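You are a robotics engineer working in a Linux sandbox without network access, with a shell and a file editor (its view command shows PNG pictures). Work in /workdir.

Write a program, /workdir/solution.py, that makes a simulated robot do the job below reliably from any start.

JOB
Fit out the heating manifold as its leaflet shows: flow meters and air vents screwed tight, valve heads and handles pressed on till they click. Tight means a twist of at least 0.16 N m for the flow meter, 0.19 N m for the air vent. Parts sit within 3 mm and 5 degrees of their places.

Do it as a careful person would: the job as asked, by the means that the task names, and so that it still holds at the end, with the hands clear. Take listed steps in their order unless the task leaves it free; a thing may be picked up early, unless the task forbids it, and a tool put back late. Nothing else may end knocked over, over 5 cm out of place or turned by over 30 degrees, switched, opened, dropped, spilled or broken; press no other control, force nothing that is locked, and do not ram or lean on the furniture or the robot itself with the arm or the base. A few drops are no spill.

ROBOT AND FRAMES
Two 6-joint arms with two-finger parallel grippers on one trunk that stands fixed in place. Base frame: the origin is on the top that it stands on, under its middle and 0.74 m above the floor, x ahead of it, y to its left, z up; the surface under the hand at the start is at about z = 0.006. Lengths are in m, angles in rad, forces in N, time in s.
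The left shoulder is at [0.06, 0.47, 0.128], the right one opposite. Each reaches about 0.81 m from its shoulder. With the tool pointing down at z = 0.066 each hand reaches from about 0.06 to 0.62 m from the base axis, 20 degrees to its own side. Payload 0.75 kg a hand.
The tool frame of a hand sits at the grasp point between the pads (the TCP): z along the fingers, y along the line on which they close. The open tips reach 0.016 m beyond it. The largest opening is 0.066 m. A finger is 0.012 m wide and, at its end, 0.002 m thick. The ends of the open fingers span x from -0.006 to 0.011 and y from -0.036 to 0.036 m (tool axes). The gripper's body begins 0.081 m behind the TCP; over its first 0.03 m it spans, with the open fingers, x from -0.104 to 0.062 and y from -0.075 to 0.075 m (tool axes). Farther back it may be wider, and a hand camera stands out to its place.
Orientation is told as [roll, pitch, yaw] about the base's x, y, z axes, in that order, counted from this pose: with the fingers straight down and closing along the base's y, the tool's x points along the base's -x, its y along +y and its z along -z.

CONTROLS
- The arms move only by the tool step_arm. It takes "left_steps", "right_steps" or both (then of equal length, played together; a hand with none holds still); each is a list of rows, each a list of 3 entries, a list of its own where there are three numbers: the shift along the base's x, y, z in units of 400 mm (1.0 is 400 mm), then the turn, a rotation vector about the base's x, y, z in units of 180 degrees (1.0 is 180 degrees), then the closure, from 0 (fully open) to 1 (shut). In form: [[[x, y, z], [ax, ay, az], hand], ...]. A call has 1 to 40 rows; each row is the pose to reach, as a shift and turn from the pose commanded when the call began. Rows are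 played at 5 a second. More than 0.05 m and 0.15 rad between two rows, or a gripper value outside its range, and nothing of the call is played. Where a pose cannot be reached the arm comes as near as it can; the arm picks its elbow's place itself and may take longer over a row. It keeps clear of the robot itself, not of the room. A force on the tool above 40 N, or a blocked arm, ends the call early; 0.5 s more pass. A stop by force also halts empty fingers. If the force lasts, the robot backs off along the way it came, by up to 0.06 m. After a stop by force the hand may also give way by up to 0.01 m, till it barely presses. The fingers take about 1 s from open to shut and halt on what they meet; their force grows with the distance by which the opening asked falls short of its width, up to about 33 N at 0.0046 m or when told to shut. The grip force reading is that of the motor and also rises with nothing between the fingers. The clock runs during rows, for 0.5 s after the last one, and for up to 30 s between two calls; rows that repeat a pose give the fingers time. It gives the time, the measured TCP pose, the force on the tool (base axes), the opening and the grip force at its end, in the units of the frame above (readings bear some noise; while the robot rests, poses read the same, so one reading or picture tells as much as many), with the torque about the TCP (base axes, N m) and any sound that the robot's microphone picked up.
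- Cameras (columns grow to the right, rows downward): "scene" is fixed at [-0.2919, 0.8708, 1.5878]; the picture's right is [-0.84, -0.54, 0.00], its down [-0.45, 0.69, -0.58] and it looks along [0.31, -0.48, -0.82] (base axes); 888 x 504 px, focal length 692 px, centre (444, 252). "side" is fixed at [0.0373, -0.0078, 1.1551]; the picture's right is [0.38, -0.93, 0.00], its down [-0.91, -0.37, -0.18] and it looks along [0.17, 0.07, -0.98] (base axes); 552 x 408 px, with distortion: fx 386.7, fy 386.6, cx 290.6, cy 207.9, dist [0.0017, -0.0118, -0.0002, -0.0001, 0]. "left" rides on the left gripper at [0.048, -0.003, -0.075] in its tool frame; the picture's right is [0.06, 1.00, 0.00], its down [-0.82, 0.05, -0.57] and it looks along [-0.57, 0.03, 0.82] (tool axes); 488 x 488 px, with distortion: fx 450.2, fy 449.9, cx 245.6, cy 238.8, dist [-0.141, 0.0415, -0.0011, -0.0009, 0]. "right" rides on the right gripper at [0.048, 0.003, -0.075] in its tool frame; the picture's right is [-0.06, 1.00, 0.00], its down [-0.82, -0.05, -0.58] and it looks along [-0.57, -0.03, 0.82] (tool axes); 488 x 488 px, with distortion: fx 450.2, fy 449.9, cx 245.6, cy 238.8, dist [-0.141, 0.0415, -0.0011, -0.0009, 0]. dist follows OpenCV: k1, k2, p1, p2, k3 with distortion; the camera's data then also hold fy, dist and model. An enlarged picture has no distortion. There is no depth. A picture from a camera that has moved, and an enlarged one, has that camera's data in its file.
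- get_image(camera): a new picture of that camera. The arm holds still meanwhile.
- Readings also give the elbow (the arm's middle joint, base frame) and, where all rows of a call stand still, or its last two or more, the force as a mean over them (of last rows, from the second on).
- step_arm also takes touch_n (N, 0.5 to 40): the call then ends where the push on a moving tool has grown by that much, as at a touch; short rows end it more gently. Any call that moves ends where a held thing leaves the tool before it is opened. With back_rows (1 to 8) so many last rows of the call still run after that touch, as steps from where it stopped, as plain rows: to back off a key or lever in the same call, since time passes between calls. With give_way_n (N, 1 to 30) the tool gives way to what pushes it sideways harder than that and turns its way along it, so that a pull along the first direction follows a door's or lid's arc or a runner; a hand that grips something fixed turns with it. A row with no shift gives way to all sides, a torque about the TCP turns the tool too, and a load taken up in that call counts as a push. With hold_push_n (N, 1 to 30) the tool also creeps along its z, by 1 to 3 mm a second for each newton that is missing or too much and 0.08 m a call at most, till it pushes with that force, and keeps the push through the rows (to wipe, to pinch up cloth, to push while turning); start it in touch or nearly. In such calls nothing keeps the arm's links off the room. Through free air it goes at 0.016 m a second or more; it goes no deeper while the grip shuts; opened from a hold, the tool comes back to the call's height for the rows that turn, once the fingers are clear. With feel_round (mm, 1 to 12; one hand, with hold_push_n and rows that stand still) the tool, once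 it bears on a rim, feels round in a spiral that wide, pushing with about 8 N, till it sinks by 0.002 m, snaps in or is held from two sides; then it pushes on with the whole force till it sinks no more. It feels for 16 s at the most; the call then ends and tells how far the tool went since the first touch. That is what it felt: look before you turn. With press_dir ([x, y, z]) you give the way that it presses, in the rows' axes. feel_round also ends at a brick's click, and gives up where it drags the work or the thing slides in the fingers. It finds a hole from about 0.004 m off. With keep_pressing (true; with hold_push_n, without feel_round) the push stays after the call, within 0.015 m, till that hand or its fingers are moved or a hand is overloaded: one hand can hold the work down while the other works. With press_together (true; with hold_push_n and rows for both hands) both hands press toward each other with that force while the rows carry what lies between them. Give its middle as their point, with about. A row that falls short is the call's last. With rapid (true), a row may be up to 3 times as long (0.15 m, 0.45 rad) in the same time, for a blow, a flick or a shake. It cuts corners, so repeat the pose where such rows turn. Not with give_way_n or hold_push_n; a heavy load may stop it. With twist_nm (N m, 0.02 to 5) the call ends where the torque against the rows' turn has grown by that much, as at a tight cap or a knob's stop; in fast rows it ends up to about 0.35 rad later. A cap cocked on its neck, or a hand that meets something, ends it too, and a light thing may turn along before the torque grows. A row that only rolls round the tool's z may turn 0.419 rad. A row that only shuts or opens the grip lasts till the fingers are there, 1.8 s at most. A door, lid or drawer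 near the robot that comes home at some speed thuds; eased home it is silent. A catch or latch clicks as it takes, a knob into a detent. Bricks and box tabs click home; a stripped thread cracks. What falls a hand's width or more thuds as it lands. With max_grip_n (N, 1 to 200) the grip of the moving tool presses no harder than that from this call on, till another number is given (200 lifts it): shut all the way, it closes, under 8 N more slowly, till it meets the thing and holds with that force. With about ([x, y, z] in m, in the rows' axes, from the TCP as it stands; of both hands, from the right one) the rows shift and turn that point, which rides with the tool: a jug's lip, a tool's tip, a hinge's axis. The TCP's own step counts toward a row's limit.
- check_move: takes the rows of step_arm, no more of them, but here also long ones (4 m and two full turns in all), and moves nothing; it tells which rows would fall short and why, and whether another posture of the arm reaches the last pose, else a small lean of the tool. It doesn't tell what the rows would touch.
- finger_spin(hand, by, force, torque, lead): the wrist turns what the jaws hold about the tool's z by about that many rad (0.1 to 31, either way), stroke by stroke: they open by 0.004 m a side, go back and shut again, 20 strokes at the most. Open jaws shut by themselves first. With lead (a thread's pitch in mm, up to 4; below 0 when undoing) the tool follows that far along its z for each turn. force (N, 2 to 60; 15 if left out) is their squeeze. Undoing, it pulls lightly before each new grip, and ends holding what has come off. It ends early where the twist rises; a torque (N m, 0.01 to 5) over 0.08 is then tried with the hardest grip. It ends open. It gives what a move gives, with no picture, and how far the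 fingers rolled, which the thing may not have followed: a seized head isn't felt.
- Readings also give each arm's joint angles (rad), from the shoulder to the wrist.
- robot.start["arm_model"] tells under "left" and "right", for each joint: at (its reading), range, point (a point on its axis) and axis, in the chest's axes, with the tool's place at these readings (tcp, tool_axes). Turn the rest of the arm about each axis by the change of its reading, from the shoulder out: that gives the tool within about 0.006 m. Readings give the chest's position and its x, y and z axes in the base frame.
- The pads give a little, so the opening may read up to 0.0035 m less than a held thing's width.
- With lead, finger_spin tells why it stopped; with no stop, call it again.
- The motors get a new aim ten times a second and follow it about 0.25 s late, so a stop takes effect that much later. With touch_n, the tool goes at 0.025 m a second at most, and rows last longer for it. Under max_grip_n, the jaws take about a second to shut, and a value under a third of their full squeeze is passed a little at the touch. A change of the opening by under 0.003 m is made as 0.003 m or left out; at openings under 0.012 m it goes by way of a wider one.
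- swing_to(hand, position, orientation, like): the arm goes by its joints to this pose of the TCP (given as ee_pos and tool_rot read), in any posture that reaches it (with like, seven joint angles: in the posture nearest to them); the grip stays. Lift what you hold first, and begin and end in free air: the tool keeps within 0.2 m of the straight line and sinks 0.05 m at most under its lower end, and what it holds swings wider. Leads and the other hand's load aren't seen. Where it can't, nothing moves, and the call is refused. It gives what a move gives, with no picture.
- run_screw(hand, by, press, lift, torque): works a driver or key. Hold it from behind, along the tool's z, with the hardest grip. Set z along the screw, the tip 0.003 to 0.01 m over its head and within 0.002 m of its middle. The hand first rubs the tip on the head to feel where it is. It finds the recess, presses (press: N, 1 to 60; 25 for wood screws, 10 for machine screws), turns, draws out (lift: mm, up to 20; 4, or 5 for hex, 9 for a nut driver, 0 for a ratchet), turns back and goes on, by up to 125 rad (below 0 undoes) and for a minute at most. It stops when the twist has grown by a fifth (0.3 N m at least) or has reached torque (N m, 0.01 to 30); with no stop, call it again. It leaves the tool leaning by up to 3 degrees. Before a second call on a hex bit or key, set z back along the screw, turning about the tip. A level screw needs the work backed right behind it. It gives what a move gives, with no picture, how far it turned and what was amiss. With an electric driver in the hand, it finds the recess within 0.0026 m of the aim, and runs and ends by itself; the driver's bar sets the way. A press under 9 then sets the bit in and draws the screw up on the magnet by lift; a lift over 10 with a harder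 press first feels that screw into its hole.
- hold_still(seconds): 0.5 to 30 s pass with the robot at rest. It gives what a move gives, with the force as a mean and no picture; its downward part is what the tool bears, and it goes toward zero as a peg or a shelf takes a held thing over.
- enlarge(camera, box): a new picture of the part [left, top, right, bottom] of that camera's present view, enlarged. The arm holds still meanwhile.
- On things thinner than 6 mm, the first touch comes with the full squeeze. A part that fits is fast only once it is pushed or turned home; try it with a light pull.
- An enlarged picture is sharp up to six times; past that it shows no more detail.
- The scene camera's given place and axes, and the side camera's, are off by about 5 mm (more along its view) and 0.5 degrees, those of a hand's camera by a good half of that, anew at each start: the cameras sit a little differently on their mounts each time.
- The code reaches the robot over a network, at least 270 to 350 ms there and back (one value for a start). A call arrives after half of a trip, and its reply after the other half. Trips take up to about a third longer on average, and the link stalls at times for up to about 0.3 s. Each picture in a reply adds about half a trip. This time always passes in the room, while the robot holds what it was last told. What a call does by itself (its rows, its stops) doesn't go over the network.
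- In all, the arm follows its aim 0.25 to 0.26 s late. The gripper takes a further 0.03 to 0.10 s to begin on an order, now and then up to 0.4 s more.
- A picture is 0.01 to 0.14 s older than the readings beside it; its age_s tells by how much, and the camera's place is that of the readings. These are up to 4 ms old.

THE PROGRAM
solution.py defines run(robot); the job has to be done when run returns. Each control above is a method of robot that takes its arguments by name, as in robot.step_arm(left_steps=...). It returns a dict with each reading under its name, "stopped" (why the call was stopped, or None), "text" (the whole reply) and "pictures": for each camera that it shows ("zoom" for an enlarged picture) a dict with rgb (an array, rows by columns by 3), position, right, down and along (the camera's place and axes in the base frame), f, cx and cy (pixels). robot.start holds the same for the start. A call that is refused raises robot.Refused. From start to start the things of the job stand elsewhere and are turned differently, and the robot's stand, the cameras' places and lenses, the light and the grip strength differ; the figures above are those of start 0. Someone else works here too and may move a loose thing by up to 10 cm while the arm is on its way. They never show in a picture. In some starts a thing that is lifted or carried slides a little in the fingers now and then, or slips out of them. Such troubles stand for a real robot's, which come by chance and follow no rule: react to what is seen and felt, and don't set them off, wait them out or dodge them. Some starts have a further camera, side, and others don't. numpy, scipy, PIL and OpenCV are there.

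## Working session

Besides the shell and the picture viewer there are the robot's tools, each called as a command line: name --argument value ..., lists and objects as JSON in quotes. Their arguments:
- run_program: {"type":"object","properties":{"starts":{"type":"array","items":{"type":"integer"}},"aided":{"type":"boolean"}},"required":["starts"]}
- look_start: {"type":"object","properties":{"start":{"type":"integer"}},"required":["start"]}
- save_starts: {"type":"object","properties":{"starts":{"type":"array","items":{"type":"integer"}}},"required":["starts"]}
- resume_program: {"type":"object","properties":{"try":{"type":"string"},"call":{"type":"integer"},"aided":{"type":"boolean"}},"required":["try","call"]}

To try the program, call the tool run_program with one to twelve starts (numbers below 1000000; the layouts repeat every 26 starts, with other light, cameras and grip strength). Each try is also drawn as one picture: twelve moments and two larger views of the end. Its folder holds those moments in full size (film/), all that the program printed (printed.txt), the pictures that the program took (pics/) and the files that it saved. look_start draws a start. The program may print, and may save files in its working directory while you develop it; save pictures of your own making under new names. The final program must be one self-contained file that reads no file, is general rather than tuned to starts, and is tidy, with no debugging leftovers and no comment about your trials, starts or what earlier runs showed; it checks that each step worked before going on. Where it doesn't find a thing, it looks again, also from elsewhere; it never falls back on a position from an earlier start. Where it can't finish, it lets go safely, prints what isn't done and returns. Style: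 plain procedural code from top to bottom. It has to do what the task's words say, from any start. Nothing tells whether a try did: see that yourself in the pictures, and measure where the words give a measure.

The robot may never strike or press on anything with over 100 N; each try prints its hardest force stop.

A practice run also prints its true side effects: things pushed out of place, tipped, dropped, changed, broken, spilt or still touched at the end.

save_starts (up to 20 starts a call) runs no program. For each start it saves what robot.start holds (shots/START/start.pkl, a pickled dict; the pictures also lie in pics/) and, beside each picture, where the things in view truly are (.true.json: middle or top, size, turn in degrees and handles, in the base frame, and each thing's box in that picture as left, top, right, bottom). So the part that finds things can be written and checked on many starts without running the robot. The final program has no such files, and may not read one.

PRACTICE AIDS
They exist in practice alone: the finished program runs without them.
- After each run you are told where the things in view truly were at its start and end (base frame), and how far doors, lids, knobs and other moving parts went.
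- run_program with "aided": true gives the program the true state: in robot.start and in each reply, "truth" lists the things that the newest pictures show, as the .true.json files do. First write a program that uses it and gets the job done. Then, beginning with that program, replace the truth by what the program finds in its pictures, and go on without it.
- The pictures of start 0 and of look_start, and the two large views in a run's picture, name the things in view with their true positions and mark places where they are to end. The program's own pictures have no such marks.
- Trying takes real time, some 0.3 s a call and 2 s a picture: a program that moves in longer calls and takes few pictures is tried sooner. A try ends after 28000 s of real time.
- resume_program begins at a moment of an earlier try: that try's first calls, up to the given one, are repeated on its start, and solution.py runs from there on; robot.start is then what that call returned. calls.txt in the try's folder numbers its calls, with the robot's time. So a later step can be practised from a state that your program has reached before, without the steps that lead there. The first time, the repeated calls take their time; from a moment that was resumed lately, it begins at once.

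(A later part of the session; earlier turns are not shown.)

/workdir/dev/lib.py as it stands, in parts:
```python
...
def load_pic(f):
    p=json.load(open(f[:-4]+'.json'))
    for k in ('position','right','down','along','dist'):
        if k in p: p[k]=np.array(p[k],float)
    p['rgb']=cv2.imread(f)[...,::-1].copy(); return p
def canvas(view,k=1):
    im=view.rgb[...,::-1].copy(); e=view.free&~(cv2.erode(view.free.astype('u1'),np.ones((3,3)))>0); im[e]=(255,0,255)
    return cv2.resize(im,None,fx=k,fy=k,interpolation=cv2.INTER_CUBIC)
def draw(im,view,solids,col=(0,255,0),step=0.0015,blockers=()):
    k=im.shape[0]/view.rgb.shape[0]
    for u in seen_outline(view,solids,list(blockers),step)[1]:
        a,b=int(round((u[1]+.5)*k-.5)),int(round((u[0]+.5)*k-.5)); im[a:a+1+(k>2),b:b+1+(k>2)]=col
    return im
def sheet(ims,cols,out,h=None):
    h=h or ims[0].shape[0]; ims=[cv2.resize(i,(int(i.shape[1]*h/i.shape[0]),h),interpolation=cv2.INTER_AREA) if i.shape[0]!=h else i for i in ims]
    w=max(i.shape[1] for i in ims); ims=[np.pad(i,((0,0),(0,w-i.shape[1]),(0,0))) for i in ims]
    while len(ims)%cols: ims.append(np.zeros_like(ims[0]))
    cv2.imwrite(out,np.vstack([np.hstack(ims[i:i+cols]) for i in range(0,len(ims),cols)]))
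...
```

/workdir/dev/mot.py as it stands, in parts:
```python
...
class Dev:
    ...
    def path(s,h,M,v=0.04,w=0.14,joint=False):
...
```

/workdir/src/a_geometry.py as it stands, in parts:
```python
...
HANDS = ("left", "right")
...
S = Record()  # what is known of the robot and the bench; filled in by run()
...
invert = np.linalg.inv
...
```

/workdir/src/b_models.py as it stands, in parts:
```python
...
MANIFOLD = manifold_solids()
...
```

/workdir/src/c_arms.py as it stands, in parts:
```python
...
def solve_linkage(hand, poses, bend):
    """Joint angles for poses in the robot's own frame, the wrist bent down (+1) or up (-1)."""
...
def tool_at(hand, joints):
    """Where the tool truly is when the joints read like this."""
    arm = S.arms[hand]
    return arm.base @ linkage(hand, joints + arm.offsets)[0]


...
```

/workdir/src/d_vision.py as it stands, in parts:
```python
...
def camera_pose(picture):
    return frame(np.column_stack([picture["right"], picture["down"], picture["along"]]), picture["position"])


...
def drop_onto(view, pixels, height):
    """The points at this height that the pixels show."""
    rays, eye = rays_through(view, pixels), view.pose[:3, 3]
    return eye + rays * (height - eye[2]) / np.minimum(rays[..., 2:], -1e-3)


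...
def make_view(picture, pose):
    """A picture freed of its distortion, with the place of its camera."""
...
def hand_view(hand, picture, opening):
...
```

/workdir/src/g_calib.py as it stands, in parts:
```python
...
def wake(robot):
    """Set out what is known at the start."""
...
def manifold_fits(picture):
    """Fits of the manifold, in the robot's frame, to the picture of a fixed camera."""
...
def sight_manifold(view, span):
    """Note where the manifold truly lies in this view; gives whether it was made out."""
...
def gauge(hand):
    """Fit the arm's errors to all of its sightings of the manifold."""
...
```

```bash
cd /workdir && cat src/x_dev.py; cat build.py; cat dev/sum.py; ls shots | wc -l; ls shots | head -100 | tr '\n' ' '
```

```text
import pickle, os, time
np.set_printoptions(precision=4, suppress=True, linewidth=220)
LOG = open('log.txt', 'a'); NCALL = [0]; NPIC = [0]; ACT = ['left']
def note(*a):
    print(f'[{NCALL[0]}]', *a, file=LOG, flush=True)
def say(*a):
    print(f'[{NCALL[0]}]', *a); note(*a)
_call = call
def call(name, **k):
    os.makedirs('states', exist_ok=True); save_state(f'states/{NCALL[0]:04d}')
    NCALL[0] += 1
    r = _call(name, **k)
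    if r.get('pictures'): NPIC[0] += 1
    extra = {a: b for a, b in r.items() if a not in S.robot.start and 'joints allow' not in a and a not in ('truth', 'pictures', 'stops so far') and 'mean force' not in a and 'stopped in' not in a}
    short = {a: (len(b) if 'steps' in a else b) for a, b in k.items() if a not in ('position', 'orientation', 'like')}
    h = ACT[0] = k.get('hand') or ('left' if 'left_steps' in k else 'right' if 'right_steps' in k else ACT[0])
    st = '' if 'left_ee_pos' not in r else f"p={np.round(tool_now(h)[:3,3]*1000,1)} F={r[h+'_wrist_force']} T={r[h+'_ft_torque']} w={r[h+'_grip_width']} ff={r[h+'_finger_force']}"
    note('  >', name, short, st, 'STOPPED ' + str(r['stopped'])[:90] if r.get('stopped') else '', extra or '', f'pic {NPIC[0]}' if r.get('pictures') else '')
    if 'truth' in r: S.truth = r['truth']
    return r
def save_state(name):
    d = {k: v for k, v in vars(S).items() if k not in ('robot', 'views', 'fixed', 'truth')}
    d['last'] = {k: x for k, x in S.last.items() if k != 'pictures'}
    pickle.dump((d, NCALL[0]), open(name + '.pkl', 'wb'))
def load_state(robot, path):
    d, NCALL[0] = pickle.load(open(path, 'rb')); vars(S).update(d); S.robot = robot; S.views = []
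    S.known_merits = {}
    S.blocked = getattr(S, "blocked", [])
    for p in S.parts: p.sure = getattr(p, "sure", True)
    if not hasattr(S, 'seats'): S.heard = []; S.seats = [Record(kind=kind, pose=pose, state="empty") for kind in HOMES for pose in HOMES[kind]]
_hand_view = hand_view
def hand_view(hand, picture, opening):
    v = _hand_view(hand, picture, opening)
    os.makedirs('views', exist_ok=True)
    d = {k: x for k, x in vars(S).items() if k not in ('robot', 'last', 'arms', 'views', 'fixed', 'truth')}
    d['arms'] = {h: Record(**{k: x for k, x in vars(a).items() if k != 'sightings'}) for h, a in S.arms.items()}
    d['last'] = {k: x for k, x in S.last.items() if k != 'pictures'}
    pickle.dump((hand, {k: (cv2.imencode('.png', x)[1] if k == 'rgb' else x) for k, x in picture.items()}, opening, d), open(f'views/{NCALL[0]:04d}.pkl', 'wb'))
    return v
def checkpoint(name=''):
    os.makedirs('states', exist_ok=True); save_state(f'states/{NCALL[0]:04d}'); note('checkpoint', name)
def keep(view, solids, tag=''):
    im = view.rgb[..., ::-1].copy()
    for u in seen_outline(view, solids, [], 0.0012)[1]: im[int(u[1] + .5), int(u[0] + .5)] = (0, 255, 0)
    e = view.free & ~(cv2.erode(view.free.astype('u1'), np.ones((3, 3))) > 0); im[e] = (255, 0, 255)
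    cv2.putText(im, f'{NCALL[0]} {tag}', (4, 22), 0, 0.8, (0, 255, 255), 2); os.makedirs('spy', exist_ok=True); cv2.imwrite(f'spy/{NCALL[0]:04d}_h.jpg', im)
    return ()
_note = note
def note(*a):
    if a: _note(*a)


def off_perch(hand, seat):
    return (tool_now(hand) @ S.arms[hand].held.grip - perch_of(seat))[:3, 3]
"""build.py [exp]: concatenates src into solution.py; with a name, appends the dev harness and exp/NAME.py"""
import glob,sys,re
core=''.join(open(f).read() for f in sorted(glob.glob('/workdir/src/[a-w]_*.py')))
if len(sys.argv)>1:
    out=core+open('/workdir/src/x_dev.py').read()+''.join(open(f'/workdir/exp/{n}.py').read() for n in sys.argv[1:])
else:
    out=''.join(l for l in core.splitlines(True) if not re.match(r'\s*(note|checkpoint)\(',l)).rstrip()+'\n'
open('/workdir/solution.py','w').write(out); compile(out,'solution.py','exec'); print(len(out.splitlines()),'lines')
"""sum.py PREFIX: what was out of the ordinary in each run"""
import sys,glob,re,collections
for f in sorted(glob.glob(f'/workdir/runs/{sys.argv[1]}*/log.txt')):
    ev=collections.defaultdict(list); tw=[]; last=None
    for l in open(f):
        n=l[1:l.find(']')]
        if 'crack' in l: ev['CRACK'].append(n)
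        if 'passed its limit' in l: ev['forcestop'].append(n)
        if '  > ' in l:
            if 'out of reach' in l or 'blocked' in l: ev['blocked'].append(n)
            continue
        for k in ('lost','amiss','seat is empty','no route','jammed','tight lift','set down','spot is blocked','caught','look afresh','unsure','pinch','no longer fits','lay by anew','relax refused','loose'):
            if re.search(r'\] '+k,l) or k=='loose' and l.endswith('loose\n'): ev[k].append(n)
        if '] twist' in l: last=l.split()[4]
        if '] SEAT' in l and ('meter' in l or 'vent' in l): tw.append(last)
    print(f.split('/')[-2],n,'twists',' '.join(t[1:4] for t in tw),'|','; '.join(k+' '+','.join(list(dict.fromkeys(v))[:7]) for k,v in ev.items()))
26
0 1 10 11 12 13 14 15 16 17 18 19 2 20 21 22 23 24 25 3 4 5 6 7 8 9 
```

save_starts --starts '[2006,3000,3001,3002,3003,3004,3005,3006,3007,3008,3009,3010,3011,3012,3013,3014,3015,3016,3017,3018]'

```text
shots/2006: start.pkl, pics/000_scene.true.json, pics/000_right.true.json, pics/000_left.true.json, pics/000_side.true.json
shots/3000: start.pkl, pics/000_scene.true.json, pics/000_right.true.json, pics/000_left.true.json, pics/000_side.true.json
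shots/3001: start.pkl, pics/000_scene.true.json, pics/000_right.true.json, pics/000_left.true.json, pics/000_side.true.json
shots/3002: start.pkl, pics/000_scene.true.json, pics/000_right.true.json, pics/000_left.true.json, pics/000_side.true.json
shots/3003: start.pkl, pics/000_scene.true.json, pics/000_right.true.json, pics/000_left.true.json, pics/000_side.true.json
shots/3004: start.pkl, pics/000_scene.true.json, pics/000_right.true.json, pics/000_left.true.json, pics/000_side.true.json
shots/3005: start.pkl, pics/000_scene.true.json, pics/000_right.true.json, pics/000_left.true.json, pics/000_side.true.json
shots/3006: start.pkl, pics/000_scene.true.json, pics/000_right.true.json, pics/000_left.true.json, pics/000_side.true.json
shots/3007: start.pkl, pics/000_scene.true.json, pics/000_right.true.json, pics/000_left.true.json, pics/000_side.true.json
shots/3008: start.pkl, pics/000_scene.true.json, pics/000_right.true.json, pics/000_left.true.json, pics/000_side.true.json
shots/3009: start.pkl, pics/000_scene.true.json, pics/000_right.true.json, pics/000_left.true.json, pics/000_side.true.json
shots/3010: start.pkl, pics/000_scene.true.json, pics/000_right.true.json, pics/000_left.true.json, pics/000_side.true.json
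shots/3011: start.pkl, pics/000_scene.true.json, pics/000_right.true.json, pics/000_left.true.json, pics/000_side.true.json
shots/3012: start.pkl, pics/000_scene.true.json, pics/000_right.true.json, pics/000_left.true.json, pics/000_side.true.json
shots/3013: start.pkl, pics/000_scene.true.json, pics/000_right.true.json, pics/000_left.true.json, pics/000_side.true.json
shots/3014: start.pkl, pics/000_scene.true.json, pics/000_right.true.json, pics/000_left.true.json, pics/000_side.true.json
shots/3015: start.pkl, pics/000_scene.true.json, pics/000_right.true.json, pics/000_left.true.json, pics/000_side.true.json
shots/3016: start.pkl, pics/000_scene.true.json, pics/000_right.true.json, pics/000_left.true.json, pics/000_side.true.json
shots/3017: start.pkl, pics/000_scene.true.json, pics/000_right.true.json, pics/000_left.true.json, pics/000_side.true.json
shots/3018: start.pkl, pics/000_scene.true.json, pics/000_right.true.json, pics/000_left.true.json, pics/000_side.true.json
```

```bash
cd /workdir && python3 -c "
import json
d=json.load(open('shots/2006/pics/000_scene.true.json'))
for t in (d if isinstance(d,list) else d.get('things',d)):
    print(str(t)[:260])
" | head -30
cat > tmp/q2.py <<'E'
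exec(open('/workdir/dev/lib.py').read())
import types
st=pickle.load(open('/workdir/shots/2006/start.pkl','rb'))
R='/workdir/runs/044_start2006/pics/'
wake(types.SimpleNamespace(start=st))
S.manifold=max(manifold_fits(load_pic(R+'003_scene.png')),key=lambda f:f.share).pose
for h in HANDS: S.arms[h].base=invert(S.manifold)
hand='left'; arm=S.arms[hand]; ims=[]
span0=float(sys.argv[1])
for f in sorted(glob.glob(R+'0*_left.png'))[1:]:
    p=load_pic(f)
    joints=solve_linkage(hand,camera_pose(p)@invert(arm.told_mount),1)
    joints_now=lambda h: joints
    v=hand_view(hand,p,0.066)
    t=time.time()
    if sight_manifold(v,span0 if len(arm.sightings)<3 else 0.06):
        gauge(hand); print('   gauge',np.round(arm.errors[:3]*1000,1),np.round(np.degrees(arm.errors[3:12]),2),round(time.time()-t,1))
    v.pose=tool_at(hand,joints)@arm.mount
    ims.append(draw(canvas(v),v,MANIFOLD))
    if len(arm.sightings)>=9: break
sheet(ims,6,'tmp/a.png',300)
E
python3 tmp/q2.py 0.2
```

```text
{'name': 'flow meter', 'centre': [0.096, -0.085, 0.013], 'size': [0.026, 0.026, 0.078], 'yaw': -8.0, 'tilt': 90, 'foot_top_z': [0.0, 0.026], 'box': [474, 271, 489, 283]}
{'name': 'flow meter', 'centre': [0.297, -0.367, 0.013], 'size': [0.026, 0.026, 0.078], 'yaw': -92.0, 'tilt': 90, 'foot_top_z': [0.0, 0.026], 'box': [477, 212, 490, 222]}
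{'name': 'flow meter', 'centre': [0.522, -0.31, 0.013], 'size': [0.026, 0.026, 0.078], 'yaw': -163.0, 'tilt': 90, 'foot_top_z': [0.0, 0.026], 'box': [416, 200, 436, 208]}
{'name': 'flow meter', 'centre': [0.172, -0.161, 0.013], 'size': [0.026, 0.026, 0.078], 'yaw': 130.0, 'tilt': 90, 'foot_top_z': [0.0, 0.026], 'box': [474, 250, 482, 266]}
{'name': 'air vent', 'centre': [0.204, -0.375, 0.016], 'size': [0.034, 0.034, 0.066], 'yaw': 176.0, 'tilt': 88, 'foot_top_z': [-0.005, 0.037], 'box': [497, 219, 512, 232]}
{'name': 'air vent', 'centre': [0.445, -0.056, 0.02], 'size': [0.034, 0.034, 0.066], 'yaw': 36.0, 'tilt': 68, 'foot_top_z': [-0.01, 0.051]}
{'name': 'valve head', 'centre': [0.397, 0.272, 0.02], 'size': [0.04, 0.04, 0.055], 'yaw': 116.0, 'tilt': 90, 'foot_top_z': [0.0, 0.04], 'box': [336, 288, 352, 307]}
{'name': 'valve head', 'centre': [0.39, 0.376, 0.02], 'size': [0.04, 0.04, 0.055], 'yaw': 177.0, 'tilt': 90, 'foot_top_z': [0.0, 0.04], 'box': [313, 307, 333, 325]}
{'name': 'valve head', 'centre': [0.191, 0.27, 0.02], 'size': [0.04, 0.04, 0.055], 'yaw': 45.0, 'tilt': 90, 'foot_top_z': [0.0, 0.04], 'box': [384, 316, 401, 330]}
{'name': 'valve head', 'centre': [0.176, 0.134, 0.02], 'size': [0.04, 0.04, 0.055], 'yaw': 134.0, 'tilt': 90, 'foot_top_z': [0.0, 0.04], 'box': [417, 293, 431, 312]}
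{'name': 'valve handle', 'centre': [0.062, 0.305, 0.008], 'size': [0.056, 0.016, 0.026], 'yaw': 66.0, 'tilt': 90, 'foot_top_z': [0.0, 0.016], 'box': [408, 345, 426, 356]}
{'name': 'valve handle', 'centre': [0.204, 0.025, 0.008], 'size': [0.056, 0.016, 0.026], 'yaw': -112.0, 'tilt': 90, 'foot_top_z': [0.0, 0.016], 'box': [430, 279, 447, 288]}
{'name': 'manifold leaflet', 'centre': [0.614, 0.011, 0.133], 'size': [0.42, 0.193, 0.265], 'yaw': -88.0, 'tilt': 0, 'foot_top_z': [0.0, 0.265], 'box': [288, 146, 408, 278]}
sight left 0.45 821 [15.3 17.1 -2.3] [ 3.54 -2.26 -2.74]
sight left 0.44 1361 [ 13.2  17.9 -17.1] [ 3.17 -4.43 -2.22]
sight left 0.33 1012 [10.2 14.6 -0.9] [ 2.85 -2.89 -1.48]
sight left 0.49 1137 [  9.3  20.7 -14.6] [ 1.81 -0.83 -2.72]
sight left 0.5 829 [ 15.2 -49.4   0.7] [-4.99 -1.61 -2.31]
sight left 0.57 779 [ 20.  -36.2   1.5] [-2.01 -2.99 -2.84]
sight left 0.34 431 [ 11.7 -60.3  15.4] [-11.51  -2.63  -3.73]
sight left 0.59 573 [19.2  8.5  1.4] [ 2.03 -2.22 -2.35]
sight left 0.3 462 [ 21.1 -47.9  17.9] [-10.25  -4.83  -1.36]
sight left 0.41 1620 [15.6 22.5 -7.6] [ 2.13 -3.16 -1.62]
sight left 0.34 984 [ 8.5 19.1 -8.3] [ 4.03 -1.78 -0.52]
sight left 0.84 825 [ 14.4 -40.   -6.5] [ 1.02 -1.59 -2.33]
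   gauge [-6.6 38.2  1. ] [-0.05  0.    0.46 -0.   -0.62 -0.24  2.03  0.52  2.63] 0.4
sight left 0.84 838 [ 2.2 -1.8  0.8] [-0.08 -0.16  0.42]
   gauge [-8.  42.   3.7] [-0.03  0.06  0.49 -0.   -0.22  0.2   1.98 -0.34  2.4 ] 0.3
sight left 0.87 1202 [ 0.8  3.6 -0.4] [ 0.04 -0.09  0.07]
   gauge [-9.4 42.1  4.8] [ 0.01  0.03  0.34 -0.   -0.02  0.09  2.11 -0.36  2.53] 0.4
sight left 0.79 949 [ 0.7 -3.7  1.2] [-0.24 -0.25  0.05]
   gauge [-15.   42.5   6. ] [ 0.    0.19  0.88 -0.01  0.55 -0.67  1.93 -0.07  1.99] 0.2
sight left 0.78 1168 [1.3 0.1 0.7] [-0.08  0.14  0.02]
   gauge [-17.5  39.8   4.1] [ 0.02  0.32  1.18 -0.01  0.24 -0.46  1.8  -0.03  1.67] 0.2
```

```bash
cd /workdir && cat > tmp/q3.py <<'E'
exec(open('/workdir/dev/lib.py').read())
out=[]
for d in sorted(glob.glob('/workdir/shots/*')):
    row=[os.path.basename(d)]
    for cam in ('scene','side'):
        f=f'{d}/pics/000_{cam}'
        if not os.path.exists(f+'.png'): continue
        p=load_pic(f+'.png'); v=make_view(p,camera_pose(p)); T=json.load(open(f+'.true.json'))
        T=T if isinstance(T,list) else T.get('things',T)
        m=20*('dist' in p)
        e=[drop_onto(v,np.array([(t['box'][0]+t['box'][2])/2+m,(t['box'][1]+t['box'][3])/2+m]),t['centre'][2])[:2]-t['centre'][:2] for t in T if 'box' in t and t['name'] in('valve head','air vent','valve handle','flow meter')]
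        row.append(np.round(np.median(e,0)*1000))
    print(*row)
E
python3 tmp/q3.py
python3 - <<'E'
import glob,re,numpy as np
first=[];alls=[]
for f in glob.glob('/workdir/runs/0[34]*/log.txt'):
    L=[l.split() for l in open(f) if '] sight' in l]
    for h in ('left','right'):
        s=[(float(l[3]),int(l[4])) for l in L if l[2]==h][:9]
        if len(s)>=9: first.append(s[0][0]); alls.append(sorted(a for a,b in s))
alls=np.array(alls); print(len(alls)); print(np.percentile(first,[0,5,25,50,100])); print(np.percentile(alls,[0,5,50],axis=0).round(2))
E
```

```text
0 [  6. -11.] [ 0. -2.]
1 [-7. -2.] [-8.  4.]
10 [-13. -16.] [ 3. -5.]
11 [-5.  9.] [ 3. -6.]
12 [ 7. -1.] [ 0. -0.]
13 [ 6. 10.] [-0.  6.]
14 [ 5. -4.] [-1.  2.]
15 [-7. -9.] [-9. -6.]
16 [-4.  7.] [6. 3.]
17 [-1. -7.] [-9. -4.]
18 [9. 2.] [-2.  3.]
19 [12. 10.] [-3. -9.]
2 [  1. -19.] [-1. -2.]
20 [-6. -4.] [-4. -1.]
2006 [-12.  41.] [ 1. -8.]
21 [ 5. -0.] [-11.  -4.]
22 [ -1. -10.] [10. -4.]
23 [-3. -4.] [3. 2.]
24 [ -1. -15.] [-2. -1.]
25 [-6. -2.] [-7. -2.]
3 [-1.  1.] [10. -2.]
3000 [-10.   7.] [-5. -3.]
3001 [-1.  4.] [ 3. -1.]
3002 [-3.  1.] [-11.  -0.]
3003 [13. -0.] [0. 7.]
3004 [-12. -10.] [ 0. -3.]
3005 [-10.  -8.] [-7.  0.]
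3006 [-1. -6.] [-12.  -3.]
3007 [-0. -4.] [7. 2.]
3008 [-1.  8.] [-2. -1.]
3009 [-20.  -3.] [-3.  1.]
3010 [ 4. -3.] [-5. -2.]
3011 [ 4. -4.] [ 7. 12.]
3012 [ 2. 16.] [-2.  4.]
3013 [-0. -2.] [1. 1.]
3014 [ 7. -8.] [ 1. -6.]
3015 [19.  9.] [ 4. -3.]
3016 [ -9. -11.] [ 0. -6.]
3017 [ 5. -4.] [ 1. -7.]
3018 [-4. -1.] [-8.  5.]
4 [10. -3.] [-1.  8.]
5 [ 7. -0.] [ 5. -1.]
6 [ 1. -6.] [-4. -4.]
7 [ 5. 13.] [-2. -4.]
8 [ 4. -8.] [ 5. -6.]
9 [-2.  4.] [-5. -1.]
68
[0.26  0.447 0.7   0.76  0.87 ]
[[0.26 0.61 0.62 0.68 0.68 0.69 0.73 0.74 0.76]
 [0.45 0.65 0.69 0.71 0.72 0.73 0.74 0.76 0.79]
 [0.7  0.73 0.76 0.78 0.8  0.81 0.83 0.84 0.86]]
```

```bash
cd /workdir && rm -rf tmp/src_ctx8 && cp -r src tmp/src_ctx8 && grep -n "sight_manifold\|gauge(" src/*.py && cat tmp/ed.py && cat src/f_plan.py
```

```text
src/g_calib.py:50:def sight_manifold(view, span):
src/g_calib.py:67:def gauge(hand):
src/g_calib.py:110:                if sight_manifold(view, 0.2 if len(arm.sightings) < 3 else 0.06):
src/g_calib.py:111:                    gauge(hand)
def sub(f,a,b):
    f='/workdir/src/'+f; s=open(f).read(); assert s.count(a)==1,(f,s.count(a),a); open(f,'w').write(s.replace(a,b))
def cut(f,a,b,new):
    f='/workdir/src/'+f; s=open(f).read(); i=s.index(a); j=s.index(b,i) if b else len(s); open(f,'w').write(s[:i]+new+s[j:])
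# ---------------------------------------------------------------- keeping clear

# The neighbouring job's things and the next bench, which are not to be touched.
NEIGHBOURS = [box((-0.067, 0.087), (-0.645, -0.407), (0, 0.027)), box((-0.15, -0.11), (-0.51, -0.425), (0, 0.027)),
              box((-0.16, 0.4), (-1.2, -0.55), (0, 0.06)), box((0.16, 0.4), (-1.0, -0.56), (0, 0.27)),
              box((-0.5, 0.6), (0.53, 1.2), (0, 0.17))]
LEAFLET_SLOPE = np.array([0.134, 0, 0.265])


def leaflet_solids():
    """The leaflet, from the middle of its lower front edge."""
    side = [(0, 0), (0.193, 0), LEAFLET_SLOPE[[0, 2]]]
    return [prism(side, 0.21, spin(np.pi / 2 * X), "white")]


def solids_of(parts):
    return [solid for part in parts for solid in placed(SHAPES[part.kind], part.pose)]


def part_solids(but=None):
    return solids_of(part for part in S.parts if part is not but)


def robot_solids():
    solids = [rod((0, 0, 0), top * Z, radius) for top, radius in ((0.045, 0.05), (0.1, 0.045), (0.8, 0.035))]
    for hand in HANDS:
        foot = shoulder(hand) * [1, 1, 0]
        solids += [rod(foot, foot + 0.02 * Z, 0.112), rod(foot, foot + 0.16 * Z, 0.07)]
    return placed(solids, invert(S.manifold))


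def fixtures(but=None):
    fitted = solids_of(seat for seat in S.seats if seat.state != "empty" and seat is not but)
    return MANIFOLD + fitted + NEIGHBOURS + placed(leaflet_solids(), S.leaflet) + robot_solids()


def obstacles(but=None):
    return fixtures(but) + part_solids(but)


def arm_balls(hand, joints, opening, load):
    """Centres (for each set of joints) and radii of balls that cover fingers, load, gripper and forearm."""
    arm = S.arms[hand]
    tool, elbow = linkage(hand, joints + arm.offsets)
    tool, elbow = arm.base @ tool, carry(arm.base, elbow)
    local = np.vstack([np.insert(finger_points(opening).reshape(-1, 3), 3, 0, 1), load, PALM])
    centres = local[:, :3] @ np.swapaxes(tool[:, :3, :3], 1, 2) + tool[:, None, :3, 3]
    wrist, along = centres[:, -1:], np.linspace(0.14, 1, 7)[:, None]
    return np.concatenate([centres, wrist + along * (elbow[:, None] - wrist)], 1), np.append(local[:, 3], [0.042] * 7)


def clearance(hand, joints, opening, solids, load=np.zeros((0, 4)), table=0.0, far=0.05):
    """For each set of joints, the least distance to the solids and the table (plus table), up to far."""
    if not len(joints):
        return np.zeros(0)
    centres, radii = arm_balls(hand, joints, opening, load)
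    gaps = np.minimum(centres[..., 2] - radii + table, far).min(1)
    groups = np.array_split(np.argsort(centres[0] @ (centres[0, -8] - centres[0, 0])), 8)
    spans = [(corners.min(0) - far, corners.max(0) + far) for corners in map(corners_of, solids)]
    for group in groups:
        points, size = centres[:, group], radii[group]
        lows, highs = (points - size[:, None]).min(1), (points + size[:, None]).max(1)
        overlaps = ((highs[:, None] > np.array(spans)[:, 0]) & (lows[:, None] < np.array(spans)[:, 1])).all(-1)
        for k in np.nonzero(overlaps.any(0))[0]:
            near = overlaps[:, k] & (gaps > -0.02)
            gaps[near] = np.minimum(gaps[near], (distance_to(solids[k], points[near]) - size).min(1))
    return gaps


def part_balls(kind, pose):
    rims = [corners_of(s).reshape(-1, 2, 3)[::1 + (s.corners is None)] for s in SHAPES[kind]]
    points = [np.linspace(rim[:, 0], rim[:, 1], 2 + int(s.half / 0.005)).reshape(-1, 3)
              for s, rim in zip(SHAPES[kind], rims)]
    return np.insert(carry(pose, np.vstack(points)), 3, 0, 1)


def pivoted(grip, angle):
    """The grip after the part has turned about the line between the pads."""
    return spin(angle * Y, np.array([PAD_X, 0, min(grip[2, 3], FINGER[0, 0] - 0.004)])) @ grip


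def load_balls(hand, angle=0.0):
    part = S.arms[hand].held
    return np.zeros((0, 4)) if part is None else part_balls(part.kind, pivoted(part.grip, angle))


def between(a, b, step=0.03):
    return np.linspace(a, b, 2 + int(np.abs(b - a).max() / step))


def raised(hand, joints, height, inward):
    """The same wrist angles, with the wrist higher and nearer to its shoulder."""
    pose = linkage(hand, joints)[0]
    wrist = pose[:3, 3] - HAND * pose[:3, 2] - shoulder(hand)
    reach = min(length(wrist[:2]) - inward, np.sqrt(max(0.585 ** 2 - (wrist[2] + height) ** 2, 0.01)))
    pose[:3, 3] += height * Z + unit(wrist * [1, 1, 0]) * (max(reach, 0.15) - length(wrist[:2]))
    return np.append(solve_linkage(hand, pose, 1)[:3], joints[3:])


def route(hand, start, goal, margin=0.03):
    """Joint waypoints from start to goal that keep well clear of everything, else the least tight ones, or None."""
    solids, load, opening, tight = obstacles(), load_balls(hand), grip_width(hand), []
    ends = clearance(hand, np.array([start, goal]), opening, solids, load)
    for height, inward in product((0, 0.05, 0.1, 0.16, 0.24), (0, 0.1, 0.2)):
        stops = [start, raised(hand, start, height, inward), raised(hand, goal, height, inward), goal]
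        path = np.vstack([between(a, b) for a, b in zip(stops, stops[1:])])
        tips, gaps = linkage(hand, path)[0][:, :3, 3], clearance(hand, path, opening, solids, load)
        spare = gaps - np.minimum(margin, (ends[:, None] - 0.003 + 0.2 * length(tips - tips[[0, -1], None])).min(0))
        if spare.min() > 0:
            return path
        if spare.min() > -0.01 and gaps.min() > min(ends.min() - 0.003, 0.005):
            tight.append((spare.min(), path))
    return max(tight, key=lambda option: option[0])[1] if tight else None


def roomiest(hand, asides, ways, far, angles):
    """Of the moves by an aside and then far along a way, the one that leaves fingers and load the most room.

    The load may pivot by one of the angles where it has to. Gives the least room, the tool's path and the pivot.
    """
    tool, steps = tool_now(hand), np.linspace(0, far, 1 + round(far / 0.01))[:, None]
    moves = np.array([aside + steps * way for aside, way in product(asides, ways)])
    paths = frame(np.broadcast_to(tool[:3, :3], (*moves.shape, 3)), tool[:3, 3] + moves)
    joints, opening, solids = joints_for(hand, paths, bend_now(hand)), grip_width(hand), obstacles()
    gaps = np.array([clearance(hand, joints.reshape(-1, 6), opening, solids, load_balls(hand, angle), far=0.008)
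                     - 0.003 * abs(angle) for angle in angles]).reshape(-1, *moves.shape[:2])
    room = np.where(reachable(joints), gaps.max(0), -0.05)
    best = (room[:, 1:].min(1) + room.mean(1) + 0.03 * moves[:, -1, 2] - 0.02 * length(moves[:, 0])).argmax()
    forced = np.array(angles)[gaps[:, best].argmax(0)][gaps[0, best] < -0.002]
    return room[best, 1:].min(), paths[best], max(forced, key=abs, default=0.0)


def lift_out(hand):
    """Lift the hand and its load out of a tight place; gives whether they came free, else they go back."""
    tool, part = tool_now(hand), S.arms[hand].held
    ways = [unit(np.array([x, y, 1]) - back * tool[:3, 2])
            for back, x, y in product((0, 0.6, 3), (0, -0.3, 0.3), (0, -0.3, 0.3))]
    room, path, angle = roomiest(hand, [np.zeros(3)], ways, 0.06, [0.0])
    if room < 0 and part:
        asides = np.array(list(product(np.linspace(-0.008, 0.008, 7), np.linspace(-0.024, 0.024, 9), [0.005])))
        room, path, angle = roomiest(hand, asides, ways[::9], 0.09, [0.0, -0.35, 0.35, -0.7, 0.7, -1.05, 1.05])
        note('tight lift', round(room * 1000, 1), np.round((path[[0, -1]] - tool)[:, :3, 3].ravel() * 1000), angle)
        feel_to(hand, path[0], 0.005, 12, 0.004)
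        settle(hand, path[0], 0.001, 4)
    if feel_to(hand, path[-1], 0.008, 22, 0.012) > 0.025 and grip_width(hand) > 0.004:
        note('jammed')
        glide(hand, path[0], 0.005)
        glide(hand, tool, 0.005)
        return False
    if part:
        part.grip = pivoted(part.grip, angle)
    return True


def travel(hand, goal):
    """Take the arm through free air to these joint readings; gives whether it got there."""
    for _ in range(2):
        start = joints_now(hand)
        path = route(hand, start, goal)
        if path is None and clearance(hand, start[None], grip_width(hand), obstacles(), load_balls(hand))[0] < 0.03:
            lift_out(hand)
            path = route(hand, joints_now(hand), goal)
        if path is None:
            note('no route', hand, joints_now(hand), goal)
            return False
        S.arms[hand].trim = np.zeros(6)
        if follow(hand, path)["stopped"]:
            return False
        if np.abs(joints_now(hand) - goal).max() < 0.15:
            return True
    return False


def park(hand):
    return np.abs(joints_now(hand) - PARK).max() < 0.1 or travel(hand, PARK)


def arrive(hand, joints, opening):
    """Park the other arm, go there and have the empty fingers at this opening; gives whether that worked."""
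    if S.arms[hand].held:
        return False
    if opening < grip_width(hand) - 0.002:
        set_opening(hand, opening)
    if not (park(HANDS[hand == "left"]) and travel(hand, joints)):
        return False
    if opening > grip_width(hand) + 0.002:
        set_opening(hand, opening)
    return True
```

```bash
cd /workdir && cat src/k_hold.py src/l_fasten.py
```

```text
# ---------------------------------------------------------------- taking and carrying parts

def find_in_hand(view, kind, grip, opening):
    """The fit of a held part that may have slid between the pads or pivoted on them; its pose is in the tool frame."""
    def merit(fit):
        moved = invert(view.tool @ grip) @ fit.pose
        return fit.share * fit.count ** 0.3 / (1 + 14 * length(moved[:3, 3]) + 0.15 * length(turn_of(moved)))

    view, axes = Record(**{**vars(view), "free": view.whole}), view.tool[:3, :3]
    fingers = [box((-0.012, 0.014), sorted(side * (opening / 2 + np.array([0.002, 0.03]))), (-0.05, 0.016))
               for side in (-1, 1)]
    blockers = placed(fingers, view.tool) + fixtures()
    swung = view.tool @ shift(grip[:3, 3]) @ frame(about(1, np.linspace(-0.6, 0.6, 21))) @ frame(grip[:3, :3])
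    starts = likely_poses(view, SHAPES[kind], swung, np.array(list(product(STEPS, [0], STEPS))) @ axes.T, blockers, 7)
    doubt = (0.003, 0.0007, 0.003, 0.015, 0.1, 0.015)
    fit = max((fit_outline([view], SHAPES[kind], start, doubt, CLOSE_REACHES, 0.0012, blockers, axes)
               for start in [view.tool @ grip] + starts), key=merit)
    fit.pose = invert(view.tool) @ fit.pose
    return fit


def still_held(hand):
    """Whether the fingers hold something; if they have lost their part, it is looked for."""
    if grip_width(hand) > 0.004:
        return True
    note('lost', S.heard[-1:])
    if S.arms[hand].held:
        print(f"The {S.arms[hand].held.kind} slipped out of the fingers; looking for it.")
        S.arms[hand].held, S.last_seen = None, tool_now(hand)[:3, 3]
    return False


def look_in_hand(hand):
    """See how the part sits in the fingers; gives whether it was made out or is merely hidden."""
    part, view = S.arms[hand].held, look(hand)
    if not still_held(hand):
        return False
    fit = find_in_hand(view, part.kind, part.grip, grip_width(hand))
    note('in hand', round(fit.share, 2), fit.count, 'd', np.round((fit.pose - part.grip)[:3, 3] * 1000, 1), np.round(np.degrees(np.cross(part.grip[:3, 2], fit.pose[:3, 2])), 1), 'at', np.round((view.tool @ fit.pose)[:3, 3] * 1000, 1), np.round(np.degrees((view.tool @ fit.pose)[:2, 2]), 1))
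    note(*keep(view, placed(SHAPES[part.kind], view.tool @ fit.pose), 'held'))
    made_out = fit.count > 60 and fit.share > min(0.3 + 15 * length((fit.pose - part.grip)[:3, 3]), 0.45)
    if made_out:
        part.grip = fit.pose
    return made_out or fit.count <= 60


def check_place(view, part):
    """Fit the part anew in a close view; gives whether it and its neighbours lie as they were thought to."""
    weigh_tints(view)
    old, count = part.pose, len(S.parts)
    fit = refit_part(part.kind, old, [view])
    note('close', round(fit.share, 2), fit.count, round(fit.odds, 2), round(fit.area, 1), np.round((fit.pose - old)[:3, 3] * 1000, 1), np.round(np.degrees(turn_of(fit.pose @ invert(old))), 1))
    note(*keep(view, placed(SHAPES[part.kind], fit.pose), 'close'))
    S.views, S.last_seen, part.pose = [view], old[:3, 3], fit.pose
    there = fit.share > (0.35 if fit.odds > 0.3 or fit.area < 2 else 0.6)
    still = length((fit.pose - old)[:3, 3]) < 0.008 and length(turn_of(fit.pose @ invert(old))) < 0.15
    part.sure = still or fit.sure
    if not there:
        strike_off(part)
    notice([view])
    return there and still and len(S.parts) == count


def pick_up(hand, part, way):
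    """Take the part; gives whether it is in the hand."""
    arm, old = S.arms[hand], part.pose
    part.failures += 1
    if not (arrive(hand, way.joints[0], way.opening) and check_place(look(hand), part)):
        return False
    goal = part.pose @ invert(old) @ way.tool
    near = goal @ shift(-0.012 * Z)
    if feel_to(hand, near, 0.01, 10, 0.004) < 0.008:
        settle(hand, near, 0.0012, 4)
        feel_to(hand, goal, 0.004, 8, 0.003)
    miss = (invert(goal) @ tool_now(hand))[:3, 3]
    note('at grasp', np.round(miss * 1000, 1))
    if miss[2] > -0.006:
        set_opening(hand, 0, max_grip_n=200)
    if miss[2] > -0.006 and grip_width(hand) > 0.004:
        part.grip, part.width = invert(tool_now(hand)) @ part.pose, way.width
        part.grip[1, 3] = (invert(goal) @ part.pose)[1, 3]
        strike_off(part)
        arm.held, S.views = part, []
        if lift_out(hand):
            return still_held(hand)
        arm.held = None
        S.parts.append(part)
    set_opening(hand, way.opening)
    glide(hand, goal @ shift(-0.055 * Z), 0.01)
    return False


def let_go(hand):
    """Open the fingers and back them away from the part."""
    set_opening(hand, opening_for(grip_width(hand), 0.012))
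    S.arms[hand].held = None
    glide(hand, tool_now(hand) @ shift(-0.04 * Z), 0.01)


def set_down(hand, goal):
    """Lower the held part till it touches the bench, which should be with the tool at goal."""
    if feel_to(hand, shift(0.012 * Z) @ goal, 0.008, 5, 0.006) < 0.006:
        settle(hand, shift(0.008 * Z) @ goal, 0.002, 2)
        feel_to(hand, shift(-0.003 * Z) @ goal, 0.003, 3, 0.006)
    S.last_seen = (tool_now(hand) @ S.arms[hand].held.grip)[:3, 3]


def lay_by(hand):
    """Leave the held part on the free bench so that it can be taken anew."""
    part = S.arms[hand].held
    way = way_to_lay_by(hand, part.kind, part.grip, part.width, lay_bys(part.kind))
    if not (way and travel(hand, way.joints[0])):
        return
    note('lay by', np.round(way.pose[:3, 3] * 1000), np.round(way.pose[:3, 2], 2), round(way.merit, 2))
    look_in_hand(hand)
    if still_held(hand):
        goal = min(way.pose @ invert(turned_about_axis(part.kind, part.grip)),
                   key=lambda tool: length(turn_of(tool @ invert(way.tool))))
        if length(turn_of(goal @ invert(way.tool))) > 0.25:
            note('lay by anew')
            return
        set_down(hand, goal)
        pose = tool_now(hand) @ invert(goal) @ way.pose
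        if pose[2, 3] > way.pose[2, 3] + 0.01:
            note('spot is blocked')
            S.blocked.append(rod(way.pose[:3, 3], pose[:3, 3], 0.05))
            glide(hand, shift(0.05 * Z) @ tool_now(hand), 0.01)
            return
        note('laid', np.round((pose - way.pose)[:3, 3] * 1000, 1))
        yaw = turn_of(pose @ invert(way.pose))[2]
        part.pose = frame(about(2, yaw) @ way.pose[:3, :3], (*pose[:2, 3], way.pose[2, 3]))
        part.failures = 0
        S.parts.append(part)
        let_go(hand)


def rid_hand(hand):
    """Free the hand of its part: lay it by, else set it down any way up, else lower it where it is."""
    arm = S.arms[hand]
    for _ in range(3):
        if arm.held and still_held(hand):
            lay_by(hand)
    if arm.held and still_held(hand):
        way = way_to_set_down(hand)
        note('set down', way and np.round(way.tool[:3, 3] * 1000))
        if way and travel(hand, way.joints[0]):
            set_down(hand, way.tool)
        else:
            tool = tool_now(hand)
            set_down(hand, shift(-carry(tool, load_balls(hand)[:, :3])[:, 2].min() * Z) @ tool)
        let_go(hand)
# ---------------------------------------------------------------- fitting parts

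# How far above its perch a part is clear of its seat, and how far above it when it stands on the seat's rim.
CLEAR = {"flow meter": 0.018, "air vent": 0.003, "valve head": 0.0105, "red handle": 0.009, "blue handle": 0.009}
RIM = {"flow meter": 0.0025, "air vent": 0.003, "valve head": 0.006, "red handle": 0.008, "blue handle": 0.008}
# For screwed parts: the twist to reach (N m), the height of the fingertips above the part's middle, the width there.
THREADS = {"flow meter": (0.16, -0.003, 0.0266), "air vent": (0.19, 0.008, 0.034)}
THREAD_RUN = 6 * np.pi  # about how far they turn till they are down
# For pressed parts: the height of the top above the part's middle.
TOP = {"valve head": 0.0275, "red handle": 0.005, "blue handle": 0.005}


def perch_of(seat):
    return shift(PERCH[seat.kind] * Z) @ seat.pose


def mark_fast(seat, how):
    seat.state = "fast"
    print(f"One {seat.kind} {how}.")


def mark_empty(seat):
    note('seat is empty')
    seat.state, S.last_seen = "empty", seat.pose[:3, 3]


def upright_tool(hand, seat):
    """The tool pose, turned as little as may be, that puts the held part on the seat's perch."""
    part = S.arms[hand].held
    pose = tool_now(hand) @ part.grip
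    if is_handle(part.kind):
        rot = max(turned_about_axis(part.kind, seat.pose)[:, :3, :3], key=lambda rot: rot[:, 0] @ pose[:3, 0])
    else:
        rot = turn(unit(np.cross(pose[:3, 2], Z)) * angle_between(pose[:3, 2], Z)) @ pose[:3, :3]
    return frame(rot, perch_of(seat)[:3, 3]) @ invert(part.grip)


def rests_on(seat, pose, leeway=0.002):
    """Whether a part in this pose has gone onto or into the seat."""
    off = carry(pose, -0.015 * Z) - carry(perch_of(seat), -0.015 * Z)
    return length(off[:2]) < 0.01 and -0.005 - PERCH[seat.kind] < off[2] < leeway and pose[2, 2] > 0.98


def feel_in(hand):
    """Feel round under a light push till the held part sinks in."""
    play(hand, [S.arms[hand].aim] * 3, hold_push_n=5, feel_round=4, press_dir=(S.manifold[:3, :3] @ -Z).tolist())


def lower_onto(hand, seat):
    """From above the seat, lower the held part till it touches; gives whether the arm can."""
    part, clear, rim = S.arms[hand].held, CLEAR[seat.kind], RIM[seat.kind]
    for height in (clear + 0.012, clear + 0.006):
        goal, foot = upright_tool(hand, seat), carry(part.grip, -0.02 * Z)
        if rate_puts(hand, part.width, goal[None])[0][0] < 0:
            note('no longer fits')
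            return False
        feel_to(hand, shift(height * Z) @ goal, 0.008, 10, 0.005)
        if height > clear + 0.01 and not look_in_hand(hand):
            return False
    settle(hand, shift(height * Z) @ goal, 0.001, 5, foot)
    if clear > rim + 0.005 and feel_to(hand, shift((rim + 0.005) * Z) @ goal, 0.004, 4, 0.005) < 0.006:
        settle(hand, shift((rim + 0.005) * Z) @ goal, 0.001, 5, foot)
    note('above', np.round(off_perch(hand, seat) * 1000, 1))
    checkpoint('above seat')
    feel_to(hand, shift(-0.005 * Z) @ goal, 0.002, 4, rim + 0.009)
    note('touch', np.round(off_perch(hand, seat) * 1000, 1))
    return True


def draw_off(hand, seat):
    """Lift the held part off the seat with a light pull; gives whether it came, else the hand goes back."""
    start = tool_now(hand)
    if feel_to(hand, shift((CLEAR[seat.kind] + 0.02) * Z) @ start, 0.005, 10, 0.008) < CLEAR[seat.kind] + 0.012:
        return True
    note('caught')
    glide(hand, start, 0.005)
    return False


def set_on_seat(hand):
    """Set the held part on a seat and let go of it; if that fails, it stays in the hand."""
    part, S.heard = S.arms[hand].held, []
    for _ in range(4):
        way = way_to_seat(hand, part.kind, part.grip)
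        if not (way and way.merit > 0.6 and travel(hand, way.joints[0]) and look_in_hand(hand)):
            return
        note('to seat', np.round(way.seat.pose[:2, 3], 3), round(way.merit, 2), np.round(way.joints[2], 2))
        if lower_onto(hand, way.seat):
            if look_in_hand(hand) and not rests_on(way.seat, tool_now(hand) @ part.grip):
                feel_in(hand)
                note('felt', np.round(off_perch(hand, way.seat) * 1000, 1))
                look_in_hand(hand)
            pose, clicked = tool_now(hand) @ part.grip, part.kind in TOP and "snap" in S.heard
            if still_held(hand) and (clicked or rests_on(way.seat, pose) or not draw_off(hand, way.seat)):
                note('rests', np.round(off_perch(hand, way.seat) * 1000, 1), np.round(np.degrees(pose[:2, 2]), 1))
                if pose[2, 2] < 0.997 and not clicked:
                    settle(hand, shift(pose[:3, 2] * [-0.025, -0.025, 0]) @ tool_now(hand), 0.001, 3)
                way.seat.state, way.seat.turned = "loose", 0.0
                if clicked:
                    mark_fast(way.seat, "clicked home")
                let_go(hand)
                return
        if not still_held(hand):
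            return


def way_from_above(seat, tips, opening, headings):
    """The hand, tool pose and postures for working on a seat from straight above, leaning only for want of reach."""
    ways = []
    for hand, lean in product(HANDS, (0, 0.04, 0.08, 0.13)):
        side = np.cross(Z, unit((carry(S.arms[hand].base, shoulder(hand)) - tips) * [1, 1, 0]))
        tools = np.array([spin(lean * side, tips) @ pointing(tips + FINGER[0, 0] * Z, heading) for heading in headings])
        hovers = shift(0.04 * Z) @ spin(0.15 * (lean > 0) * side, tips) @ tools
        merits, postures = rate_paths(hand, np.stack([hovers, tools], 1), opening, obstacles(seat), 0.0005)
        ways += [Record(merit=merit - 5 * lean, hand=hand, tool=tool, joints=joints)
                 for merit, tool, joints in zip(merits, tools, postures) if merit > 0]
    return ways


def seen_on_seat(view, seat):
    """The pose in which the view clearly shows the seat's part on or near it, or None."""
    solids, blockers = SHAPES[seat.kind], fixtures(seat)
    shifts = np.array(list(product(STEPS[9:-9], STEPS[9:-9], STEPS[::3] + 0.009)))
    leaning = np.array([perch_of(seat) @ spin(np.array([x, y, 0]), -0.015 * Z)
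                        for x, y in product((0, -0.12, 0.12), repeat=2)])
    fits = [fit_outline([view], solids, start, [0.003] * 3 + [0.06] * 3, CLOSE_REACHES, 0.0015, blockers)
            for start in [perch_of(seat), seat.pose] + likely_poses(view, solids, leaning, shifts, blockers, 7)]
    fit = max(fits, key=lambda fit: fit.share * fit.count ** 0.3)
    note('on seat', round(fit.share, 2), fit.count, np.round((fit.pose - seat.pose)[:3, 3] * 1000, 1), np.round(np.degrees(turn_of(fit.pose @ invert(seat.pose))), 1))
    note(*keep(view, placed(SHAPES[seat.kind], fit.pose), 'seat'))
    return fit.pose if fit.share > 0.5 and fit.count > 80 else None


def come_from_above(seat, way, opening):
    """Bring the hand over the seat; gives the part's pose, or None if the hand is not there or the part is amiss."""
    if not arrive(way.hand, way.joints[0], opening):
        return None
    pose = seen_on_seat(look(way.hand), seat)
    if pose is None or rests_on(seat, pose, 0.008):
        return perch_of(seat) if pose is None else pose
    note('amiss')
    S.parts.append(Record(kind=seat.kind, pose=pose, sure=True, failures=0))
    seat.state = "empty"
    return None


def go_back_up(way):
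    now = joints_now(way.hand)
    follow(way.hand, between(now, np.append(way.joints[0, :5], now[5])), 0.01)


def roll(hand, by):
    """Turn the tool about its own z, clockwise as seen from behind; gives the twist against that."""
    aim, count = S.arms[hand].aim, int(abs(by) / 0.4) + 1
    reply = play(hand, [aim @ spin(angle * Z) for angle in np.linspace(0, by, count + 1)[1:]])
    return -read_pose(hand, reply)[:3, 2] @ reply[hand + "_ft_torque"]


def room_to_roll(hand):
    return 2.6 - SIDE[hand] * joints_now(hand)[5]


def run_down(seat, way, opening):
    """Stroke by stroke, run the part down its thread with a light grip, then tighten it with a firm one."""
    hand, (needed, _, width) = way.hand, THREADS[seat.kind]
    twist, friction, firm = 0.0, None, False
    for _ in range(7):
        set_opening(hand, opening)
        roll(hand, room_to_roll(hand) - 5.2)
        settle(hand, way.tool @ spin(turn_of(invert(way.tool) @ tool_now(hand))[2] * Z), 0.0012, 4)
        set_opening(hand, 0, max_grip_n=200 if firm else 14)
        if grip_width(hand) < 0.005:
            mark_empty(seat)
        if abs(grip_width(hand) - width) > 0.006:
            return
        while room_to_roll(hand) > 0.3:
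            step = np.clip((1.8 * needed - twist) / 0.7, 0.05, 0.4) if firm else 0.8 if friction is None else 2.6
            step = min(step, room_to_roll(hand))
            reading = roll(hand, step)
            friction = min(reading, 0.1) if friction is None else friction
            seat.turned, twist = seat.turned + step, reading - friction
            note('twist', round(seat.turned, 1), round(reading, 3), round(twist, 3), firm, np.round(tool_now(hand)[:3, 3] * 1000, 1), grip_width(hand))
            if twist > 1.6 * needed:
                if seat.turned > 0.6 * THREAD_RUN:
                    mark_fast(seat, f"is tight at {twist:.2f} N m")
                else:  # it binds before it is down
                    roll(hand, -0.4)
                    seat.turned -= 0.4
                return
            if not firm and (twist > 0.07 or seat.turned > 0.8 * THREAD_RUN):
                firm = True
                set_opening(hand, 0, max_grip_n=200)


def screw_tight(seat):
    """Take the part that stands on the seat from above and screw it in."""
    _, height, width = THREADS[seat.kind]
    opening, tips = width + 0.007, seat.pose[:3, 3] + (height + 0.001) * Z
    ways = way_from_above(seat, tips, opening, CIRCLE)
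    way = max(ways, key=lambda way: way.merit - 0.03 * SIDE[way.hand] * way.joints[1, 5], default=None)
    if not way or come_from_above(seat, way, opening + 0.008) is None:
        return
    note('screw', way.hand, round(way.merit, 2), np.round(way.joints[1], 2))
    glide(way.hand, shift(0.012 * Z) @ way.tool, 0.008)
    settle(way.hand, shift(0.012 * Z) @ way.tool, 0.0015, 3)
    glide(way.hand, way.tool, 0.004)
    run_down(seat, way, opening)
    set_opening(way.hand, opening + 0.004, max_grip_n=200)
    go_back_up(way)


def bear_down(hand, seat, lean):
    """Press with the touching fingertips, harder and harder, till it clicks; meanwhile undo the part's lean."""
    def tips_at(joints):
        return (tool_at(hand, joints) @ shift(FINGER[0, 0] * Z))[..., :3, 3]

    # Each joint is aimed past its place by as much as it will yield, so that the tips do not stray sideways.
    joints, touching = joints_now(hand), solve_linkage(hand, S.arms[hand].aim, bend_now(hand))
    yielding = (tips_at(joints) - tips_at(joints + 1e-5 * np.eye(6)))[:, 2] / 1e-5 / STIFFNESS
    wanted, aside = tips_at(joints) - lean, np.zeros(3)
    for force in (7, 11, 14, 17, 20, 23, 26, 29, 32, 35):
        for _ in range(4):
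            aim = shift(S.manifold[:3, :3] @ aside) @ linkage(hand, touching + force * yielding)[0]
            stopped = play(hand, [aim] * 2)["stopped"]
            tips = tips_at(joints_now(hand))
            note('pressed', force, np.round((tips - wanted) * 1000, 1), np.round(aside[:2] * 1000, 1), S.last[hand + "_wrist_force"], S.heard)
            if "snap" in S.heard:
                mark_fast(seat, "clicked home")
            elif tips[2] < seat.pose[2, 3] + TOP[seat.kind] - 0.007:
                mark_empty(seat)
            if stopped or seat.state != "loose":
                return
            miss = (wanted - tips) * [1, 1, 0]
            aside = np.clip(aside + np.clip(0.7 * miss, -0.002, 0.002), -0.016, 0.016)
            if length(miss) < 0.001 or force < 10:
                break


def press_home(seat):
    """Set the fingertips on the top of the part and press it straight down."""
    top = TOP[seat.kind] * Z
    ways = way_from_above(seat, carry(seat.pose, top), 0.01, CIRCLE[::18] if is_handle(seat.kind) else CIRCLE)
    way = max(ways, key=lambda way: way.merit, default=None)
    pose = way and come_from_above(seat, way, 0.03)
    if pose is None:
        return
    lean = (carry(pose, top) - carry(seat.pose, top)) * [1, 1, 0]
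    hand, goal = way.hand, shift(lean) @ way.tool @ shift(-PAD_X * X)
    set_opening(hand, 0.008)
    glide(hand, shift(0.016 * Z) @ goal, 0.008)
    settle(hand, shift(0.016 * Z) @ goal, 0.001, 4, FINGER[0, 0] * Z)
    feel_to(hand, shift(-0.003 * Z) @ goal, 0.003, 3, 0.009)
    note('top', np.round((tool_now(hand) - goal)[:3, 3] * 1000, 1))
    touching = S.arms[hand].aim
    bear_down(hand, seat, lean * (not is_handle(seat.kind)))
    play(hand, list(straight(S.arms[hand].aim, touching, 0.02)[1:]))
    go_back_up(way)
    note('after press', set_opening(hand, 0.03) or seen_on_seat(look(hand), seat) is None)
```

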